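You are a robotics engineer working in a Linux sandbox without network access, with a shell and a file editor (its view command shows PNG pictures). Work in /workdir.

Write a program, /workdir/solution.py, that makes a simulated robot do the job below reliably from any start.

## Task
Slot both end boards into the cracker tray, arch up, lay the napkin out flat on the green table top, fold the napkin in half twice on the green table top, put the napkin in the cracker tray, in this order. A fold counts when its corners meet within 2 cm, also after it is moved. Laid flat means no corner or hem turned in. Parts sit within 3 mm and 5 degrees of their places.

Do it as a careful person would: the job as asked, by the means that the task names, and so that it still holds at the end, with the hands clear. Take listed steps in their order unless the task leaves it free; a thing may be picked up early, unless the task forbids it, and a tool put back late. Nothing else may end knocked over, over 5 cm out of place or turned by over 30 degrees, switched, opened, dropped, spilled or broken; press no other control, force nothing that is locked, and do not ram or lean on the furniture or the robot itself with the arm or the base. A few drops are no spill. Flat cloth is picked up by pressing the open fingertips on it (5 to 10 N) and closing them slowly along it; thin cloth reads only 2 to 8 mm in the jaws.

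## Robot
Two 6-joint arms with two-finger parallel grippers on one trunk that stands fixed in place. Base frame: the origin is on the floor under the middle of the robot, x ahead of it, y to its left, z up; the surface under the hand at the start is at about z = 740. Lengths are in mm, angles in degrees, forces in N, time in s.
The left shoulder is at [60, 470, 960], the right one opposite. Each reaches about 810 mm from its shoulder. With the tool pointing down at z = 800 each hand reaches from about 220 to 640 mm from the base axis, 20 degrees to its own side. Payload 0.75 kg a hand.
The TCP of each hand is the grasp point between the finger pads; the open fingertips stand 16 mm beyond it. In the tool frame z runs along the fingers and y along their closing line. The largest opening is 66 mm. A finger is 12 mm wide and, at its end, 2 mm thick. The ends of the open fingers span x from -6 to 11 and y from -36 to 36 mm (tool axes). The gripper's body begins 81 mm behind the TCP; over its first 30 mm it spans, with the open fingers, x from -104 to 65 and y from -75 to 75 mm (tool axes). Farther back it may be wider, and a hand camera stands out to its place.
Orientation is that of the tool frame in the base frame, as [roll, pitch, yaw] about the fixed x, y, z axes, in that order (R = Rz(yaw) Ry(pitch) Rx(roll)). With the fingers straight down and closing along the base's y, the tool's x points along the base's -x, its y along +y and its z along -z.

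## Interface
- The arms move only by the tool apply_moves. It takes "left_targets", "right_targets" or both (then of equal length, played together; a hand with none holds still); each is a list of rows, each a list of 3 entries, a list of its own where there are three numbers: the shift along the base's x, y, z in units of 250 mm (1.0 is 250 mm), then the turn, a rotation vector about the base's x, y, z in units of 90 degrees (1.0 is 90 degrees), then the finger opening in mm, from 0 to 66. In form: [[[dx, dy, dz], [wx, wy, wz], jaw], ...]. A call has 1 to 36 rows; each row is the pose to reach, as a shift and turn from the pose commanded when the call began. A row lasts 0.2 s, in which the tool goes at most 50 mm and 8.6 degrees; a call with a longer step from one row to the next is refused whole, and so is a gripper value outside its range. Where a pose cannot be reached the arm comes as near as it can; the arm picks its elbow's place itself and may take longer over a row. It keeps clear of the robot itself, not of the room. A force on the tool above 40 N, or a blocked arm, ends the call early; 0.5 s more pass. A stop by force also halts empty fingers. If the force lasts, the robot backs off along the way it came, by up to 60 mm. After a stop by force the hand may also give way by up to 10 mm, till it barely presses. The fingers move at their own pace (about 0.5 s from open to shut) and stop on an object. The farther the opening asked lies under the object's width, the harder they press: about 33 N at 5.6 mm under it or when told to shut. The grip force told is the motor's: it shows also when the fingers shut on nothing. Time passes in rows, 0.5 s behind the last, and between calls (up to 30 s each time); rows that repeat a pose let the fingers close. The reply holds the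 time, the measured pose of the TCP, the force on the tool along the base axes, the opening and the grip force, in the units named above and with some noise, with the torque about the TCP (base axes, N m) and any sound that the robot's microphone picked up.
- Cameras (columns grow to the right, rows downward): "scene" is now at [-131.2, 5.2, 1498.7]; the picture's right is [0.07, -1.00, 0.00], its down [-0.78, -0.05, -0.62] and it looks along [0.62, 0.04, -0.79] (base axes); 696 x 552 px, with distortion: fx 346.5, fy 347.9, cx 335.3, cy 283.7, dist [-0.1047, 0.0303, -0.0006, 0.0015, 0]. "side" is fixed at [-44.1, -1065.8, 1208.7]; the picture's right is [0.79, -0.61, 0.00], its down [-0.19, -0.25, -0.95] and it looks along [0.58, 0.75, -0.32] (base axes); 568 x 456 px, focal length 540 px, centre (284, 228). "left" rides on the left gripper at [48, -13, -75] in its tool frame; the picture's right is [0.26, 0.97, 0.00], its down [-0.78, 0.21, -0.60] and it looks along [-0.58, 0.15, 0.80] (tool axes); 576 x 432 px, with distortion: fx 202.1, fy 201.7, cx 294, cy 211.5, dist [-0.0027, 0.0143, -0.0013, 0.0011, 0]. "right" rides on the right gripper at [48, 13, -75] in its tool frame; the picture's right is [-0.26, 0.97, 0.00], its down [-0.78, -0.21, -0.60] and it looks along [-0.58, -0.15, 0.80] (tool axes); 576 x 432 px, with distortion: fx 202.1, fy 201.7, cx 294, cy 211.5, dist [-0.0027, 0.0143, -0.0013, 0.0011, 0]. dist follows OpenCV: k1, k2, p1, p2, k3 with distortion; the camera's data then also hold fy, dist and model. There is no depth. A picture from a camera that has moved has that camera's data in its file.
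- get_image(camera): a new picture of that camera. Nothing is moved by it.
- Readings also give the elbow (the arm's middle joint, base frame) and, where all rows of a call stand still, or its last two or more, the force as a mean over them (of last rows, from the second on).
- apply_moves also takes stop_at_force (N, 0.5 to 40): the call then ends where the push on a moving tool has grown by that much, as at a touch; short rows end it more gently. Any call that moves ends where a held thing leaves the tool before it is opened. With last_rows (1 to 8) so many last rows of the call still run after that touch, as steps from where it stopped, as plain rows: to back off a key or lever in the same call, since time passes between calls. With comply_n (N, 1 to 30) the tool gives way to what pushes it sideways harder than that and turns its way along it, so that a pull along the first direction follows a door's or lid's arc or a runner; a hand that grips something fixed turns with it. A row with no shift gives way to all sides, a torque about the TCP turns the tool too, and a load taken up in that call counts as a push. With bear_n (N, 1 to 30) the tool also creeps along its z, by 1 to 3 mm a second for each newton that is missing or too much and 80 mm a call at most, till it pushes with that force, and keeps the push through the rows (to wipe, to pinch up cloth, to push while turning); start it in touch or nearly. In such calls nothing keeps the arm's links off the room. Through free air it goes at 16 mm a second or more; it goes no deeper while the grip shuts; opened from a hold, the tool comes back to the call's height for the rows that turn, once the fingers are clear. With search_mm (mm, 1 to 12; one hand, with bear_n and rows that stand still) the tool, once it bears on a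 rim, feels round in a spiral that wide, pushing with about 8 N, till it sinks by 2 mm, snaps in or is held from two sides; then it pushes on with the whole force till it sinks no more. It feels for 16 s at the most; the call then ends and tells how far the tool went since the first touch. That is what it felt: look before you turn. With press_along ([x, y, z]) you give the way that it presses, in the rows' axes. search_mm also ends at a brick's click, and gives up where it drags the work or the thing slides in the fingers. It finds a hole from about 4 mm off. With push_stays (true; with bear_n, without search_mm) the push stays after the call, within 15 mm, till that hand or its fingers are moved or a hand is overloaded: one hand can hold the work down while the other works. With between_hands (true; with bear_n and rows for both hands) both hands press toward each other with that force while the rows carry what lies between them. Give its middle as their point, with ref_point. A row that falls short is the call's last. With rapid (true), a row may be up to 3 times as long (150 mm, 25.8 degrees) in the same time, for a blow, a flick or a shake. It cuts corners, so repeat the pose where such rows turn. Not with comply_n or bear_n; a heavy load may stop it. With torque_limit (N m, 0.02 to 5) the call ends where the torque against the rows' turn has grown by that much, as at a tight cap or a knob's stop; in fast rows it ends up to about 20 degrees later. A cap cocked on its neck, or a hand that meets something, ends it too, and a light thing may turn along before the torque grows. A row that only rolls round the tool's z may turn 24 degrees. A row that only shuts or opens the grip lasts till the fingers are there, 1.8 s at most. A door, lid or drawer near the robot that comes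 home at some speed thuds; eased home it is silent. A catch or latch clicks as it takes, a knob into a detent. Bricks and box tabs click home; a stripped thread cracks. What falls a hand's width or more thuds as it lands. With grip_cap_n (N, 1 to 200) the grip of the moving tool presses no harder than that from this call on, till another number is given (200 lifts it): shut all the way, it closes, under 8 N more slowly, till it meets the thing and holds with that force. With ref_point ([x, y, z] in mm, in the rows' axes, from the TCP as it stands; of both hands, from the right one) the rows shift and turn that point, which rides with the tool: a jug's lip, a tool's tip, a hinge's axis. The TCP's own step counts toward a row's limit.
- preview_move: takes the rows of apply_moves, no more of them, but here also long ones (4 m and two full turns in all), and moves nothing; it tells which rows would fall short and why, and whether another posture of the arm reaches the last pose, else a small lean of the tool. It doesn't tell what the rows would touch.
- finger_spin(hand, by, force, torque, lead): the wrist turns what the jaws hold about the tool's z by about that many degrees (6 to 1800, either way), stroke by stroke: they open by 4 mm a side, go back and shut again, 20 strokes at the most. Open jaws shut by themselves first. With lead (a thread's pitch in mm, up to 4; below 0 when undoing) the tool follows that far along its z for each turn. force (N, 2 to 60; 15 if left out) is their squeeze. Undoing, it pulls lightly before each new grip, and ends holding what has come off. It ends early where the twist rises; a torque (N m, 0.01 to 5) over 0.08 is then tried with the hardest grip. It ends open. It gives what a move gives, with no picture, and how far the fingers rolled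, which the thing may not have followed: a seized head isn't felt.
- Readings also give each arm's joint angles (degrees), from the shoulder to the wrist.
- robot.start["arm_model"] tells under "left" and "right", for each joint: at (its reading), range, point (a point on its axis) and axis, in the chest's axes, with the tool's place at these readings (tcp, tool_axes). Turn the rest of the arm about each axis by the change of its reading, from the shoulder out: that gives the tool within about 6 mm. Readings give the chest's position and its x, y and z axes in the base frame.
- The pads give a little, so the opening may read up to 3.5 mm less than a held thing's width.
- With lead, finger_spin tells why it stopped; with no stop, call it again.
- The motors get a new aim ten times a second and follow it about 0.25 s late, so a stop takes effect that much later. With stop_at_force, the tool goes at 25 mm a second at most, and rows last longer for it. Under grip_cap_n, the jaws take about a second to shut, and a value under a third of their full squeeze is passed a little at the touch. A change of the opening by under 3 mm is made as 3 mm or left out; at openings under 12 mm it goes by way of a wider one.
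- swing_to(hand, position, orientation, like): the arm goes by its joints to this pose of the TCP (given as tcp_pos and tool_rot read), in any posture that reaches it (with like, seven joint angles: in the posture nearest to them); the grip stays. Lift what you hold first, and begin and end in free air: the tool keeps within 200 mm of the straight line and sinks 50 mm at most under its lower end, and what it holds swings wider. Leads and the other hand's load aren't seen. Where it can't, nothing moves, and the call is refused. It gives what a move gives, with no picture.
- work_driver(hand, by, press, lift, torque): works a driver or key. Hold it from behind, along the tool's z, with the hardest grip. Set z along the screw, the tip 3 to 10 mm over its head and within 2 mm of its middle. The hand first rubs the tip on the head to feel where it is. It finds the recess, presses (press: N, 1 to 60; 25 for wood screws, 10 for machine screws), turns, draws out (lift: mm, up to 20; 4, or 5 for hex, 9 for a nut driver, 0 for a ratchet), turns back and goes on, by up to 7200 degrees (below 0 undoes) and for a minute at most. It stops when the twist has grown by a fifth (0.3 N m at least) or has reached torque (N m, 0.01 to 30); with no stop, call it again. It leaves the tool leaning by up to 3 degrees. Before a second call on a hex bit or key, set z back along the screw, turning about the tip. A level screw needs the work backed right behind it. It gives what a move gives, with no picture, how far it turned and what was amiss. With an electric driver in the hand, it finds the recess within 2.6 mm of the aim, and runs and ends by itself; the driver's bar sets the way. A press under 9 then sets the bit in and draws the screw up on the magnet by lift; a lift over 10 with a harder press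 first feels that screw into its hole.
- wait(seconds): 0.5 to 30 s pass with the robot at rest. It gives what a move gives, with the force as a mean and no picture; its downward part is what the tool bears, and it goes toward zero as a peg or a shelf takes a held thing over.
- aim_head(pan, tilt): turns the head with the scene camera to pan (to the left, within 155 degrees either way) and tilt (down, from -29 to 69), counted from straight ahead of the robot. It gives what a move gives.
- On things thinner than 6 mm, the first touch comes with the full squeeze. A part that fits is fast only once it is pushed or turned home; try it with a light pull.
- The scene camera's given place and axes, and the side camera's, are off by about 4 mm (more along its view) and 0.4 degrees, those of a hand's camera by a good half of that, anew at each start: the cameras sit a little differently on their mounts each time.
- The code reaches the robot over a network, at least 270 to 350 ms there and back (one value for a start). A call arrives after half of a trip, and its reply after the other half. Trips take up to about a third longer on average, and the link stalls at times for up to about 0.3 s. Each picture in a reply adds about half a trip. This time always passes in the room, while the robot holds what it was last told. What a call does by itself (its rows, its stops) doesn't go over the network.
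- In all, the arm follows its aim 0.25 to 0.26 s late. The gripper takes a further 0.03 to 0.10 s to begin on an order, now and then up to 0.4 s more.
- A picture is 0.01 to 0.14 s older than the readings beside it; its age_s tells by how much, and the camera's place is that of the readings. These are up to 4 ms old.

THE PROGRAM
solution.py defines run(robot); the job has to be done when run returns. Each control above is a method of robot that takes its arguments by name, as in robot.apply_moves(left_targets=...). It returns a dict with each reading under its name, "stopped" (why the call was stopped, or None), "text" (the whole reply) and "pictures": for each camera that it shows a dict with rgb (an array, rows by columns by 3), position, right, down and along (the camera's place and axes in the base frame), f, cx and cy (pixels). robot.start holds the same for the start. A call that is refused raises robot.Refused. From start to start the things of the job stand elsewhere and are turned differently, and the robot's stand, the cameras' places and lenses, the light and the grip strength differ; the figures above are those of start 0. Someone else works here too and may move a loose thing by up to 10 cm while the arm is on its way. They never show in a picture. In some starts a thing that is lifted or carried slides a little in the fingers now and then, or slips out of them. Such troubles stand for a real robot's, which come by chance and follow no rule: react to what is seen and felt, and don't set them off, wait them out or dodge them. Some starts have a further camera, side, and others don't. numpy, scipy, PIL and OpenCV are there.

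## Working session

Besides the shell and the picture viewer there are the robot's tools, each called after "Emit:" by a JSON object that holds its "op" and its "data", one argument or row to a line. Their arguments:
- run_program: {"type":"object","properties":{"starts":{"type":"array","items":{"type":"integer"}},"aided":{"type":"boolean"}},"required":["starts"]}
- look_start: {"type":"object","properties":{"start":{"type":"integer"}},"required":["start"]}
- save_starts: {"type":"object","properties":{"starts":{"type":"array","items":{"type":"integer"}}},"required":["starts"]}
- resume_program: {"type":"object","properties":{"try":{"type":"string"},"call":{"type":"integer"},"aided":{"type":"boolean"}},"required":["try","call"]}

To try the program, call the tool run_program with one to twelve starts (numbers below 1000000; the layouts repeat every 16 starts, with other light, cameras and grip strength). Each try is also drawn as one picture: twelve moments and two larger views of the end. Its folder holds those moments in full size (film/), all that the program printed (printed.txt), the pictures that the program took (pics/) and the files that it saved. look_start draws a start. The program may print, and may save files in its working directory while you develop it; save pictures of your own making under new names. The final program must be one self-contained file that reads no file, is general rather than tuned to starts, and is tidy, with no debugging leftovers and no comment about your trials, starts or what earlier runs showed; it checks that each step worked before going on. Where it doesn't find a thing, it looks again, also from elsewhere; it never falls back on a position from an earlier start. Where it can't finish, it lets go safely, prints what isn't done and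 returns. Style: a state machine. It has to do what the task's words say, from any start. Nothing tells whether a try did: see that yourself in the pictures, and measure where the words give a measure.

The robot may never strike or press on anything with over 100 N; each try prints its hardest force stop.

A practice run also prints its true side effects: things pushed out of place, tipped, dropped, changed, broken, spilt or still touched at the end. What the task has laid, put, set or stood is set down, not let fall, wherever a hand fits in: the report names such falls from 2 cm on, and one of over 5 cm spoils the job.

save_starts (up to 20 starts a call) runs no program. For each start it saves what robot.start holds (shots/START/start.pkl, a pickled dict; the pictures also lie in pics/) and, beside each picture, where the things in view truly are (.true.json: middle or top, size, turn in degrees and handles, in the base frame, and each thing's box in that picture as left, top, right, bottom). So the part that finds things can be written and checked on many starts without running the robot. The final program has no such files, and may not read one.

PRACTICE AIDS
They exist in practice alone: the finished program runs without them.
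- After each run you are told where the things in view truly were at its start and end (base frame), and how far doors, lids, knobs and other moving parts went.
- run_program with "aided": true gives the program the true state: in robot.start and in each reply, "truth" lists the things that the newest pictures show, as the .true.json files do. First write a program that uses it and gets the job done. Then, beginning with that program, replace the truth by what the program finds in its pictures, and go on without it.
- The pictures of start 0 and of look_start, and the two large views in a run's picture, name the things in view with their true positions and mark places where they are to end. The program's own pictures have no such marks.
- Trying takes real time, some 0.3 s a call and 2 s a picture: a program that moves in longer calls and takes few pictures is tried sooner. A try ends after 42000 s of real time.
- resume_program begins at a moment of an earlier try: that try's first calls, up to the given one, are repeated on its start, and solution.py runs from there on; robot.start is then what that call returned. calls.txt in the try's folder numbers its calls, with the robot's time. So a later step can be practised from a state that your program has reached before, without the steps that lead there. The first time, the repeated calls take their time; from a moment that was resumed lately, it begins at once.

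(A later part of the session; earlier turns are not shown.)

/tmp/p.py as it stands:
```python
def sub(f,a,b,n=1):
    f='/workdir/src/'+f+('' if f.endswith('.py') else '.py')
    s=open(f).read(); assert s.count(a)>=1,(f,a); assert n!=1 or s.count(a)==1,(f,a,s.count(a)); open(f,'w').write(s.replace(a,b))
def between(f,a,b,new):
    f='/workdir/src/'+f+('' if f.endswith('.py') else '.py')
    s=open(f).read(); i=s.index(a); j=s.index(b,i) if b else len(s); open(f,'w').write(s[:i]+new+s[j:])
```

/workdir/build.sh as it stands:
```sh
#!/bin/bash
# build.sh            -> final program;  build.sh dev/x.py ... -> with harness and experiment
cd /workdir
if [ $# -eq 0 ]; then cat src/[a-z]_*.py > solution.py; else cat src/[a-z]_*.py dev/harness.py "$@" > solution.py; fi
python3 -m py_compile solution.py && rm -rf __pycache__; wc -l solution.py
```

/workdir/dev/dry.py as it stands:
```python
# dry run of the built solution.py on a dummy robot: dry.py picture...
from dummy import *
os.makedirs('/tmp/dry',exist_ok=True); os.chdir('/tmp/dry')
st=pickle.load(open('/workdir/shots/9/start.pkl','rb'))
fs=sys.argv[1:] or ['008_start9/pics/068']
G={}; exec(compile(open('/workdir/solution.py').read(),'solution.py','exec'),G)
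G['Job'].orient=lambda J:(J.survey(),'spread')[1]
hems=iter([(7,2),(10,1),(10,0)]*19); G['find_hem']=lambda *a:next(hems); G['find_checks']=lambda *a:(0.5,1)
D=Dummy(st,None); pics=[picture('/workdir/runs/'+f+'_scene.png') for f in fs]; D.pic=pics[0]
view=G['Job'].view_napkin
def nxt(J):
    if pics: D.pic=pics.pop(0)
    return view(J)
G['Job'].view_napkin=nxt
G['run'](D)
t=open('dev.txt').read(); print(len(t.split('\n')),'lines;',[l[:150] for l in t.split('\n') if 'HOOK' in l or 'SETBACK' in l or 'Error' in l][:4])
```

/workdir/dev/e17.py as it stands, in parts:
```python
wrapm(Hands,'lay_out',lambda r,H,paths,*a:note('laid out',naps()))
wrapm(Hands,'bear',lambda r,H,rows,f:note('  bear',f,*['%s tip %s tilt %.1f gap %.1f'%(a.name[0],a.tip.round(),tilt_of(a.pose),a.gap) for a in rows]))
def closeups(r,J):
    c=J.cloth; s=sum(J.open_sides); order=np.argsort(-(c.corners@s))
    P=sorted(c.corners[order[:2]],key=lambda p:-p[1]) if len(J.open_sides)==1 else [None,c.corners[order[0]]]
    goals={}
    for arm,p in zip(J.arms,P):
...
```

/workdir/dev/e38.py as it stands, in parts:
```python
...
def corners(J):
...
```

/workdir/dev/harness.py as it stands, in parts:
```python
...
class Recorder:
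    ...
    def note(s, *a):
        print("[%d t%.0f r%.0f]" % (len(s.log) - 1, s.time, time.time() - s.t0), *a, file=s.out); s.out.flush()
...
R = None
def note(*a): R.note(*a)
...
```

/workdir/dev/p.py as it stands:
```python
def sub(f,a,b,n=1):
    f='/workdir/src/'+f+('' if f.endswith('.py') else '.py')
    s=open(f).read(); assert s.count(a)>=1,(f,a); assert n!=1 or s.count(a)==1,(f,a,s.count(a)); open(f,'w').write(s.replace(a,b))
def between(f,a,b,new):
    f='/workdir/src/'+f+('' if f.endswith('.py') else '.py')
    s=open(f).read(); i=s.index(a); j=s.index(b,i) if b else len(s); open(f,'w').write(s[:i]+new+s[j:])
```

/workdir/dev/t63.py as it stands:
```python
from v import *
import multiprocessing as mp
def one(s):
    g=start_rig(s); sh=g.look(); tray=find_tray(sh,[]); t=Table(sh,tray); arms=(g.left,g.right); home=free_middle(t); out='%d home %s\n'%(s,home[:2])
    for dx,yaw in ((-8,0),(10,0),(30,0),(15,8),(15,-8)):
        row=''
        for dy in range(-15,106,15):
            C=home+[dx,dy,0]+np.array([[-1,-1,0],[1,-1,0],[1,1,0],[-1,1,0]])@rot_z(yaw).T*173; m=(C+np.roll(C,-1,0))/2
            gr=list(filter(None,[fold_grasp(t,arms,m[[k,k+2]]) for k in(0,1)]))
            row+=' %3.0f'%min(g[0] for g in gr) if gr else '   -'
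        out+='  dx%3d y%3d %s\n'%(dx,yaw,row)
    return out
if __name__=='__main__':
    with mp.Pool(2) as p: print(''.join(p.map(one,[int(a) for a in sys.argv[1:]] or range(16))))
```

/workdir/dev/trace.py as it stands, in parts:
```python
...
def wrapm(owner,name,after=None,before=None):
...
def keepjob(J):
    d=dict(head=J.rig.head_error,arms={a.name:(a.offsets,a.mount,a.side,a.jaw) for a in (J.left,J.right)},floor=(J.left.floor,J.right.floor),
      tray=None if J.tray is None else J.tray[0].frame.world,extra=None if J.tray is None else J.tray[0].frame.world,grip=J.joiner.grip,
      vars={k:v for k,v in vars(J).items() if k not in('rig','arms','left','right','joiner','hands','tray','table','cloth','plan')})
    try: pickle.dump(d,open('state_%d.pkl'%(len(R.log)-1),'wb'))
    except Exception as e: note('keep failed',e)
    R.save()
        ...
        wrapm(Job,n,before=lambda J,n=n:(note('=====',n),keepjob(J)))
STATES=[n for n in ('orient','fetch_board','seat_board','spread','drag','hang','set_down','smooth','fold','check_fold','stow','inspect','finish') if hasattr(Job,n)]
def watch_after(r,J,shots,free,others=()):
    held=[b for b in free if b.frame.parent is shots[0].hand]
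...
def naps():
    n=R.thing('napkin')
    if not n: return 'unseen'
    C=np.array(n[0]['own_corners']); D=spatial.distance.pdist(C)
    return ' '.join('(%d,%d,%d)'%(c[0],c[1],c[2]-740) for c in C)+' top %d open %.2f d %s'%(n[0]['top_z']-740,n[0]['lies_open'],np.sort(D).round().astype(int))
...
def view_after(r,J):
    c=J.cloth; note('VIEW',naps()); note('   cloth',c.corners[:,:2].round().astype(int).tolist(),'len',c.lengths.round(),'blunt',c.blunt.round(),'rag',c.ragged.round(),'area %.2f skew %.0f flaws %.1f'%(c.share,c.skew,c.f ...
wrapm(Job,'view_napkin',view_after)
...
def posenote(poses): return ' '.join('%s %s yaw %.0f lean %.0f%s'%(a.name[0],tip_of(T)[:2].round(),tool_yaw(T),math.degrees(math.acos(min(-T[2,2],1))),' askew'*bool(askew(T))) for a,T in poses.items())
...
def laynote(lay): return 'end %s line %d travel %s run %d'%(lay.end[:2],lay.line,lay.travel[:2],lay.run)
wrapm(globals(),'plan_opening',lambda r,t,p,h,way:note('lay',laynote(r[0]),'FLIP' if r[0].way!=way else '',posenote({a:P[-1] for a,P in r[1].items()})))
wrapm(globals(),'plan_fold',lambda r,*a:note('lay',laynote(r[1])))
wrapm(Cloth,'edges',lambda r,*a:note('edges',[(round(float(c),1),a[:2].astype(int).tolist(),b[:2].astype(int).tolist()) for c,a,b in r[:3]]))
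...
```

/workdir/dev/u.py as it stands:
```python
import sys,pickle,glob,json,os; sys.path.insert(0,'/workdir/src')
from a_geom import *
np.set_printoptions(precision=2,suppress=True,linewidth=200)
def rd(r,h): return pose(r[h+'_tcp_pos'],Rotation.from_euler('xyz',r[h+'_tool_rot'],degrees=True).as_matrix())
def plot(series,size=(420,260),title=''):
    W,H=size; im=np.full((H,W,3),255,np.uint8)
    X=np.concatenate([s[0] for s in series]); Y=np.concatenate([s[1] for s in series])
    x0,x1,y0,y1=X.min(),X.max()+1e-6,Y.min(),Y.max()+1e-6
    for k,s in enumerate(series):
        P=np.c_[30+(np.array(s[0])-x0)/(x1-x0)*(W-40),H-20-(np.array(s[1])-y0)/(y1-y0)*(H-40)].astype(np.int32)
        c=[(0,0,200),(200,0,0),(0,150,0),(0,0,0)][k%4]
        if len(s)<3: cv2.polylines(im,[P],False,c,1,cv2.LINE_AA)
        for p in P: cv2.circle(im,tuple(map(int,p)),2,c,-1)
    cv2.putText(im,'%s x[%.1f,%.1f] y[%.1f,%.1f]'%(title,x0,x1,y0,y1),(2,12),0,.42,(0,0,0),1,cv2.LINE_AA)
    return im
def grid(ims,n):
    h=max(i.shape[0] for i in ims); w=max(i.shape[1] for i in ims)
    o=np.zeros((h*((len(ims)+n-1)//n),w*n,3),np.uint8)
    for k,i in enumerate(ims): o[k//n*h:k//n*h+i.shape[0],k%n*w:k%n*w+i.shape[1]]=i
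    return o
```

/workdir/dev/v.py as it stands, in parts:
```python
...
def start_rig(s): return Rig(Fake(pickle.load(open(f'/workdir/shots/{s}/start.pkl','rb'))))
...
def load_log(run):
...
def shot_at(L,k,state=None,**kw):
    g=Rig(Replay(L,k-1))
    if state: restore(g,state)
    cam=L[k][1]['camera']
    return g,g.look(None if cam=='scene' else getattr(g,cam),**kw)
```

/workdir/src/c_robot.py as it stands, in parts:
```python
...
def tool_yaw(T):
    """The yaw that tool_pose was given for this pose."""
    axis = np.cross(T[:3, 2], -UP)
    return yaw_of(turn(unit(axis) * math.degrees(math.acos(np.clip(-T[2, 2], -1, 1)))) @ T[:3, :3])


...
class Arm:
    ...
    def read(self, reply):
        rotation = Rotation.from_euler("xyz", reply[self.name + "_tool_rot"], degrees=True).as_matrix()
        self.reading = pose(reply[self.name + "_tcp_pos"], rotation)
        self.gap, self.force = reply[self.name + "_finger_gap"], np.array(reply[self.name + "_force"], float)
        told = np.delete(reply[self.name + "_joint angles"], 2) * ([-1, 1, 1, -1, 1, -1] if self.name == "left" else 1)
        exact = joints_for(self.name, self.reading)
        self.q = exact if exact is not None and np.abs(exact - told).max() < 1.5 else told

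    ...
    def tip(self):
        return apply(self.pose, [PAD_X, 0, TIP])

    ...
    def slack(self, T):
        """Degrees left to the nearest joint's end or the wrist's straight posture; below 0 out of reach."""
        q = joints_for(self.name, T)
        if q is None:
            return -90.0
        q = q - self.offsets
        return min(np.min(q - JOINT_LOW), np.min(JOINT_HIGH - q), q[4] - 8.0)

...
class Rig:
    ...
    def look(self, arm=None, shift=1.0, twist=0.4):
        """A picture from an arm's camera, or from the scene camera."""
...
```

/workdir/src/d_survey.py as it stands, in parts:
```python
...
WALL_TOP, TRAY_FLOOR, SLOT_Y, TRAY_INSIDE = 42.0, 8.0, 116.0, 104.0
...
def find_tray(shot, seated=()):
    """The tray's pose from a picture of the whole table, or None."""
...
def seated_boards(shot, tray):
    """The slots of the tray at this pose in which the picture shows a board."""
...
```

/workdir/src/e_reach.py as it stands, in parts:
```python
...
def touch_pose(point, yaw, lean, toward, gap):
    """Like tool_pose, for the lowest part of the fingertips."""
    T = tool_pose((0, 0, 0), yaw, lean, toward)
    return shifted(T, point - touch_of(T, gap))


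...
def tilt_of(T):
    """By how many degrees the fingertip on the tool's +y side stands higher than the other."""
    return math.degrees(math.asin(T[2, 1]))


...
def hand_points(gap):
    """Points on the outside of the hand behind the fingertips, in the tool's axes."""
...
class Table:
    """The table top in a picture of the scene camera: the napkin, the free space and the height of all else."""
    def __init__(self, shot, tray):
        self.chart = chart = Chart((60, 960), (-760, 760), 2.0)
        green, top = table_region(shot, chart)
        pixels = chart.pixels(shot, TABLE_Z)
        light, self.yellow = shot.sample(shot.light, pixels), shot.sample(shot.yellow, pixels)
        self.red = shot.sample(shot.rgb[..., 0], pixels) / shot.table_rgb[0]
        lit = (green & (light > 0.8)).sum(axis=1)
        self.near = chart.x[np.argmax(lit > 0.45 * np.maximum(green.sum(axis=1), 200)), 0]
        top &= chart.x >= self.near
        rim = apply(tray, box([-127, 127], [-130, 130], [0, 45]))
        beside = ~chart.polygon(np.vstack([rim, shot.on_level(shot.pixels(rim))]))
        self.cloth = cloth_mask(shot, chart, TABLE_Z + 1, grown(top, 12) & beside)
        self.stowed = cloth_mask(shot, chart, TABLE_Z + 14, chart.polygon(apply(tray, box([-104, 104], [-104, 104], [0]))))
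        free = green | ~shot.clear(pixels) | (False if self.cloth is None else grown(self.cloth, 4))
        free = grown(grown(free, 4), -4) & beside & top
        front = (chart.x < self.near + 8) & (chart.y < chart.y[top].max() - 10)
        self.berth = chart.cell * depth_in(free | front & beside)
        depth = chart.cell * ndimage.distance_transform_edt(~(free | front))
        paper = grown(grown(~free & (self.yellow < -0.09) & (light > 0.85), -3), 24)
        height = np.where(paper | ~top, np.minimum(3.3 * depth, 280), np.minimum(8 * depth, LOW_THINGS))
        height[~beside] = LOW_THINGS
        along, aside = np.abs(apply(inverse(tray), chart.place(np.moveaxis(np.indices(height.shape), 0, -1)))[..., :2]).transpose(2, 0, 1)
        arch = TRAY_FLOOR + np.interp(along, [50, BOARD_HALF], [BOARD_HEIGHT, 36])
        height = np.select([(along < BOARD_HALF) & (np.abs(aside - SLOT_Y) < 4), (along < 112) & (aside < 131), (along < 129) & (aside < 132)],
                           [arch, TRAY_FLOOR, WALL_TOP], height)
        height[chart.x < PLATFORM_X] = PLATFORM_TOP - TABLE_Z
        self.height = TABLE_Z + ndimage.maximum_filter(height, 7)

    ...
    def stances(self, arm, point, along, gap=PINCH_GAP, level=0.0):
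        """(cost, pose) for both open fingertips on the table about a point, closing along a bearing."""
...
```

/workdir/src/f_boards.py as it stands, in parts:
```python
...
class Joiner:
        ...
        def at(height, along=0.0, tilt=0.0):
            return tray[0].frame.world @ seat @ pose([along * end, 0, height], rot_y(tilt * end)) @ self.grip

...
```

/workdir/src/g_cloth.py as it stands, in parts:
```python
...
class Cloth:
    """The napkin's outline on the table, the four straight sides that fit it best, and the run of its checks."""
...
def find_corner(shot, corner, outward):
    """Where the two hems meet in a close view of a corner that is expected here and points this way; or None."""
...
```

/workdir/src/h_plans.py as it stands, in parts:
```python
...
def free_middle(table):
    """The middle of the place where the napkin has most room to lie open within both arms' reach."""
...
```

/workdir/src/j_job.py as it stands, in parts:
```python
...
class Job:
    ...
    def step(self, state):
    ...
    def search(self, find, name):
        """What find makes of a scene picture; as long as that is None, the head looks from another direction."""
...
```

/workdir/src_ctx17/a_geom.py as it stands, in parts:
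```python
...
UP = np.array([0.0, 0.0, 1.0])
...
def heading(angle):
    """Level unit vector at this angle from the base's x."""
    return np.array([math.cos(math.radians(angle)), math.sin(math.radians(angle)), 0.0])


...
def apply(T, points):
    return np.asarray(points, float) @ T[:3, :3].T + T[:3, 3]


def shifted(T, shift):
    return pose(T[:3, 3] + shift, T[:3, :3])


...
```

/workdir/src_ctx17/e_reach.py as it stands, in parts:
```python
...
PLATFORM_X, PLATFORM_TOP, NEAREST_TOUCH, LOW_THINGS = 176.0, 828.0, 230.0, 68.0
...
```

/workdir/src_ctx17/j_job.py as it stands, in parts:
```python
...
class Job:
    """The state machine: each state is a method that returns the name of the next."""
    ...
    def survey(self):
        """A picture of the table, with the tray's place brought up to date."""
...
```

```bash
cd /workdir/dev; cat > t62.py <<'EOF'
from v import *
g=start_rig(1); sh=g.look(); tray=find_tray(sh,[]); t=Table(sh,tray); arms=(g.left,g.right); home=free_middle(t)
for x in (490,510):
  for y in (-2,20,50):
    for yaw,sg in ((90,1),(-90,-1),(70,1),(-110,-1)):
        row=''
        for l in range(10,46,5):
            T=touch_pose(np.array([x,y,740.]),yaw,sg*l,yaw,46); P=apply(T,hand_points(46)); c=P[:,2]-t.at(t.height,P); k=c.argmin()
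            row+=' %3d/%3d@%3d'%(max(min(g.right.slack(T),g.right.slack(shifted(T,UP*45))),-9),c[k],t.at(t.height,P)[k]-740)
        print(x,y,yaw,row)
print([ (round(c,1),round(tool_yaw(T))) for c,T in t.stances(g.left,np.array([490,340,740.]),0)][:30])
EOF
python3 t62.py
```

```text
490 -2 90   -9/ -9@ 68   0/-12@ 68   4/-16@ 68   7/-20@ 68   9/-24@ 68  10/-29@ 68  11/-34@ 68  11/-39@ 68
490 -2 -90   -9/ -8@ 68  -3/-11@ 68   3/-15@ 68   6/-19@ 68   8/-23@ 68  10/-27@ 68  11/-32@ 68  11/-38@ 68
490 -2 70   -2/ -9@ 68   5/-12@ 68   9/-16@ 68  12/-14@ 49  14/-27@ 42  16/-28@ 42  15/-32@ 66  13/-37@ 66
490 -2 -110   -9/ -8@ 68   2/-11@ 68   7/-15@ 68  11/-12@ 48  13/-20@ 66  15/-28@ 42  16/-30@ 66  13/-36@ 66
490 20 90   -9/ 18@ 68  -9/ 13@ 68  -1/  8@ 68   2/-20@ 68   5/-24@ 68   7/-29@ 68   8/-34@ 68   8/-39@ 68
490 20 -90   -9/ 15@ 60  -9/  3@ 66  -6/ -4@ 66   1/-11@ 66   4/-23@ 68   6/-27@ 68   8/-32@ 68   8/-38@ 68
490 20 70   -9/ -9@ 68  -2/-12@ 68   4/-16@ 68   8/-20@ 68  11/-24@ 68  13/-29@ 68  14/-27@ 66  13/-38@ 66
490 20 -110   -9/ -8@ 68  -9/-11@ 68   2/-15@ 68   7/-19@ 68  10/-23@ 68  12/-28@ 66  14/-37@ 66  13/-46@ 66
490 50 90   -9/ 19@  0  -9/ 11@ 66  -9/  5@ 66  -9/ -4@ 66  -2/-15@ 66   1/-17@ 66   3/-27@ 66   4/-38@ 66
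490 50 -90   -9/ 19@  0  -9/ 18@  0  -9/  2@ 68  -9/ -5@ 68  -4/-12@ 68   0/-21@ 68   2/-32@ 60   3/-46@ 66
490 50 70   -9/ 19@  0  -9/ 11@ 66  -9/  0@ 66   1/-12@ 66   5/-24@ 66   8/-37@ 66  10/-50@ 66  11/-63@ 66
490 50 -110   -9/ 15@ 68  -9/ 13@ 68  -9/  7@ 68  -1/  7@ 68   4/ -2@ 57   7/-23@ 60   9/-36@ 64  10/-45@ 65
510 -2 90   -9/ -9@ 68  -9/-27@ 68  -1/-30@ 68   2/-33@ 68   5/-36@ 68   6/-39@ 68   7/-43@ 68   8/-46@ 68
510 -2 -90   -9/ -8@ 68  -9/-27@ 68  -5/-29@ 68   1/-32@ 68   4/-34@ 68   6/-38@ 68   7/-41@ 68   8/-45@ 68
510 -2 70   -9/-25@ 68  -1/-27@ 68   5/-30@ 68   8/-33@ 68  11/-36@ 68  13/-29@ 68  14/-34@ 68  14/-39@ 68
510 -2 -110   -9/-25@ 68  -9/-27@ 68   2/-29@ 68   7/-32@ 68  10/-34@ 68  12/-38@ 68  13/-32@ 68  14/-38@ 68
510 20 90   -9/ 18@ 68  -9/ 13@ 68  -9/  8@ 68  -4/  2@ 68   0/-24@ 68   2/-29@ 68   4/-34@ 68   5/-39@ 42
510 20 -90   -9/ 13@ 62  -9/  6@ 63  -9/ -1@ 63  -9/ -9@ 63  -1/-23@ 68   2/-27@ 68   3/-32@ 68   4/-38@ 68
510 20 70   -9/ -9@ 68  -9/-12@ 68  -1/-16@ 68   4/-33@ 68   7/-36@ 68  10/-39@ 68  11/-43@ 68  12/-46@ 68
510 20 -110   -9/ -8@ 68  -9/-11@ 68  -9/-15@ 68   2/-19@ 68   6/-34@ 68   9/-38@ 68  11/-41@ 68  12/-46@ 66
510 50 90   -9/ 19@  0  -9/ 13@ 68  -9/  5@ 66  -9/ -4@ 66  -9/ -8@ 68  -6/-17@ 66  -2/-27@ 66   0/-39@ 42
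510 50 -90   -9/ 19@  0  -9/ 18@  0  -9/  2@ 68  -9/ -5@ 68  -9/-12@ 68  -9/-21@ 68  -3/-32@ 60   0/-43@ 62
510 50 70   -9/ 19@  0  -9/ 11@ 66  -9/  0@ 66  -7/-12@ 66   1/-24@ 66   4/-37@ 66   7/-50@ 66   8/-63@ 66
510 50 -110   -9/ 15@ 68  -9/  9@ 68  -9/  2@ 68  -9/ -5@ 68  -1/-12@ 68   3/-21@ 68   6/-32@ 68   7/-38@ 58
[(np.float64(3.7), 90), (np.float64(2.9), 90), (np.float64(2.2), 90), (np.float64(1.6), 90), (np.float64(1.0), 90), (np.float64(0.6), 90), (0.4, 90), (0.2, 90), (0.0, 90), (0.0, 90), (0.0, 90), (0.2, 90), (0.4, 90), (0.6, 90), (1.0, 90), (1.4, 90), (2.0, 90), (2.6, 90), (np.float64(3.8), -90), (np.float64(3.1), -90), (np.float64(2.5), -90), (np.float64(1.9), -90), (np.float64(1.4), -90), (np.float64(0.9), -90), (np.float64(0.6), -90), (np.float64(0.3), -90), (np.float64(0.1), -90), (np.float64(0.0), -90), (0.0, -90), (0.2, -90)]
```

```bash
cd /workdir/dev; python3 - <<'EOF'
from p import *
sub('e_reach','        height[~beside] = LOW_THINGS\n','        height[~beside] = WALL_TOP\n')
EOF
python3 t63.py 1; cat > t64.py <<'EOF'
from v import *
L=load_log('060_start0'); st=sorted(glob.glob('/workdir/runs/060_start0/state_*.pkl'))[-1]
for k,e in enumerate(L):
    if e[0]=='get_image' and k>72:
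        g,s=shot_at(L,k,st); f=e[2]['pictures'][e[1]['camera']]['file'][-13:]
        if e[1]['camera']=='right':
            if k<86: print(k,f,g.right.tip.round(),[find_corner(s,np.array(c),heading(-90)) for c in ([392.6,-107,744],[380,-120,744],[400,-98,744])])
        else:
            tray=find_tray(s,[-1,1]); 
            if tray is None: print(k,f,'no tray'); continue
            t=Table(s,tray); c=t.cloth is not None and Cloth(t)
            print(k,f,'seated',seated_boards(s,tray),'stowed',t.stowed is not None and t.stowed.sum()*4,c and (c.share,c.folded,c.corners[:,:2].round().tolist()))
EOF
python3 t64.py
```

```text
1 home [480. 158.]
  dx -8 y  0    3   2   2   4   5   4   4   7   8
  dx 10 y  0   11   -   3   -   -   -   -   -   -
  dx 30 y  0    -   -   -   -   -   -   -   -   -
  dx 15 y  8    7   9  10   -   -   -   -   -   -
  dx 15 y -8    -   3   2   3   3   -   4   5   6

74 163_right.png [389.   5. 806.] [array([ 389.85, -110.73,  744.  ]), array([ 390.01, -110.67,  744.  ]), array([ 389.86, -110.73,  744.  ])]
76 165_scene.png seated [-1, 1] stowed False (0.2650212581931615, np.True_, [[257.0, 10.0], [393.0, -107.0], [513.0, 17.0], [383.0, 133.0]])
81 170_right.png [393. -95. 742.] [array([ 391.57, -108.47,  744.  ]), array([ 391.65, -108.37,  744.  ]), array([ 391.65, -108.51,  744.  ])]
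83 172_right.png [398. -88. 742.] [array([ 391.82, -108.26,  744.  ]), array([ 391.82, -108.15,  744.  ]), array([ 391.85, -108.18,  744.  ])]
85 175_right.png [392. -80. 741.] [None, None, None]
88 178_scene.png seated [-1, 1] stowed False (0.1865404964166698, np.False_, [[262.0, 1.0], [387.0, -87.0], [493.0, 27.0], [383.0, 132.0]])
91 181_scene.png seated [-1, 1] stowed False (0.18382149365832598, np.False_, [[405.0, -224.0], [530.0, -194.0], [430.0, -30.0], [298.0, -130.0]])
93 183_scene.png seated [1] stowed 8920 (0.10023413089170663, np.False_, [[366.0, -194.0], [494.0, -183.0], [428.0, -85.0], [355.0, -184.0]])
95 185_scene.png seated [1] stowed 16504 False
103 193_scene.png seated [-1, 1] stowed 29084 False
```

```bash
cd /workdir/dev; python3 - <<'EOF'
s=open('trace.py').read()
s=s.replace("""STATES=[n for n in ('orient','fetch_board','seat_board','spread','drag','hang','set_down','smooth','fold','check_fold','stow','inspect','finish') if hasattr(Job,n)]\n""","")
s=s.replace("c=J.cloth; note('VIEW',naps()); note(","c=J.cloth; note('VIEW',naps(),'stowed',J.table.stowed is not None,'near',J.table.near)\n    if c is not None: note(")
s=s.replace("wrapm(globals(),'plan_fold',lambda r,*a:note('lay',laynote(r[1])))","wrapm(globals(),'plan_fold',lambda r,*a:note('lay',r and laynote(r[1])))")
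s+='''wrapm(Hands,'lay_out',lambda r,H,paths,*a:note('laid out',naps()))
wrapm(Hands,'bear',lambda r,H,rows,f:note('  bear',f,*['%s tip %s tilt %.1f gap %.1f'%(a.name[0],a.tip.round(1),tilt_of(a.pose),a.gap) for a in rows]))
wrapm(globals(),'find_corner',lambda r,s,c,o:note('corner',c,'->',r,'out',o[:2]))
wrapm(Hands,'twist',lambda r,H,*a:note('twisted',naps()),before=lambda H,a,A,B:note('twist',posenote({a:A}),posenote({a:B})))
wrapm(Hands,'bite',lambda r,H,arm,*a:H.rig.look(arm))
'''
open('trace.py','w').write(s)
open('e43.py','w').write('''CAP=6000
def experiment(R):
    J=Job(R); state='orient'; seq=''
    while state!='done':
        if time.time()-R.t0>CAP and state in('hang','drag','smooth','retrieve'): seq+='$'; break
        seq+={'spread':'','check_fold':'','set_down':'!','smooth':'m','stow':'T','fold':'F','fetch_board':'b','seat_board':'','orient':'','count_boards':'?'}.get(state,state[0])
        state=J.step(state)
    keepjob(J); print(seq,J.steps_done,naps()[-62:])
''')
s=open('dry.py').read()
s=s.replace("hems=iter([(7,2),(10,1),(10,0)]*19); G['find_hem']=lambda *a:next(hems); G['find_checks']=lambda *a:(0.5,1)\n","G['find_corner']=lambda s,c,o:c\n")
s=s.replace("(J.survey(),'spread')[1]","(J.search(J.track_tray,'t'),'spread')[1]")
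open('dry.py','w').write(s)
EOF
cd ..; ./build.sh dev/trace.py dev/e43.py; cd dev; time python3 dry.py 026_start0/pics/078 060_start0/pics/154 060_start0/pics/165 060_start0/pics/193; grep -c . /tmp/dry/dev.txt; grep "=====" /tmp/dry/dev.txt | cut -d' ' -f5 | tr '\n' ' '; ls ../runs/026_start7/pics | grep scene.png | head -8; time python3 dry.py 026_start0/pics/000 026_start0/pics/078 026_start0/pics/078  060_start0/pics/193 026_start0/pics/078 060_start0/pics/154 060_start0/pics/165 060_start0/pics/193
```

```text
2473 solution.py
FaTi 4 unseen
calls 45 sim 102 real 3
40 lines; []
39
spread fold check_fold aim check_fold stow inspect 000_scene.png
004_scene.png
022_scene.png
023_scene.png
034_scene.png
047_scene.png
058_scene.png
077_scene.png
The napkin does not lie neatly folded; laying it out again.
dFr!FaTi 4 unseen
calls 83 sim 196 real 9
76 lines; []
real	0m4.315s
user	0m5.273s
sys	0m0.212s

real	0m9.981s
user	0m11.957s
sys	0m0.336s
```

```bash
cd /workdir/dev; sed -i "s/'t'),'spread')\[1\]/'t'),os.environ.get('FIRST','spread'))[1]/" dry.py; FIRST=fetch_board python3 dry.py 026_start0/pics/000 | tail -4 | cut -c1-300; timeout 500 python3 dry.py 026_start0/pics/034 026_start0/pics/047 026_start0/pics/058 026_start11/pics/091 026_start0/pics/078 060_start0/pics/154 060_start0/pics/165 060_start0/pics/193 2>&1 | tail -5 | cut -c1-300; ls ../runs/026_start11/pics | grep scene.png | tr '\n' ' '
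```

```text
fetch_board: the fingers did not get hold of the board
b?b?b?b?b?b?b?b?bg 0 unseen
calls 99 sim 159 real 14
58 lines; ['[10 t14 r2] SETBACK in take the fingers did not get hold of the board', '[10 t14 r2] SETBACK in fetch_board the fingers did not get hold of the board', '[22 t33 r4] SETBACK in take the fingers did not get hold of the board', '[22 t33 r4] SETBACK in fetch_board the fingers did not get hol
                            ~~~~~~~^^^^^^^^^^^^^^^^^^^^^^^^^^^^^^^^^
  File "/workdir/dev/dummy.py", line 31, in picture
    p=json.load(open(f[:-4]+'.json')); p['rgb']=cv2.imread(f)[:,:,::-1].copy(); return p
                ~~~~^^^^^^^^^^^^^^^^
FileNotFoundError: [Errno 2] No such file or directory: '/workdir/runs/026_start11/pics/091_scene.json'
000_scene.png 003_scene.png 021_scene.png 022_scene.png 033_scene.png 046_scene.png 057_scene.png 070_scene.png 080_scene.png 090_scene.png 095_scene.png 104_scene.png 113_scene.png 122_scene.png 136_scene.png 157_scene.png 179_scene.png 
```

```bash
cd /workdir/dev; timeout 500 python3 dry.py 026_start0/pics/034 026_start0/pics/047 026_start0/pics/058 026_start11/pics/090 026_start0/pics/078 060_start0/pics/154 060_start0/pics/165 060_start0/pics/193 2>&1 | tail -5 | cut -c1-300
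```

```text
hdhmFaTi 4 unseen
calls 95 sim 218 real 13
92 lines; []
```

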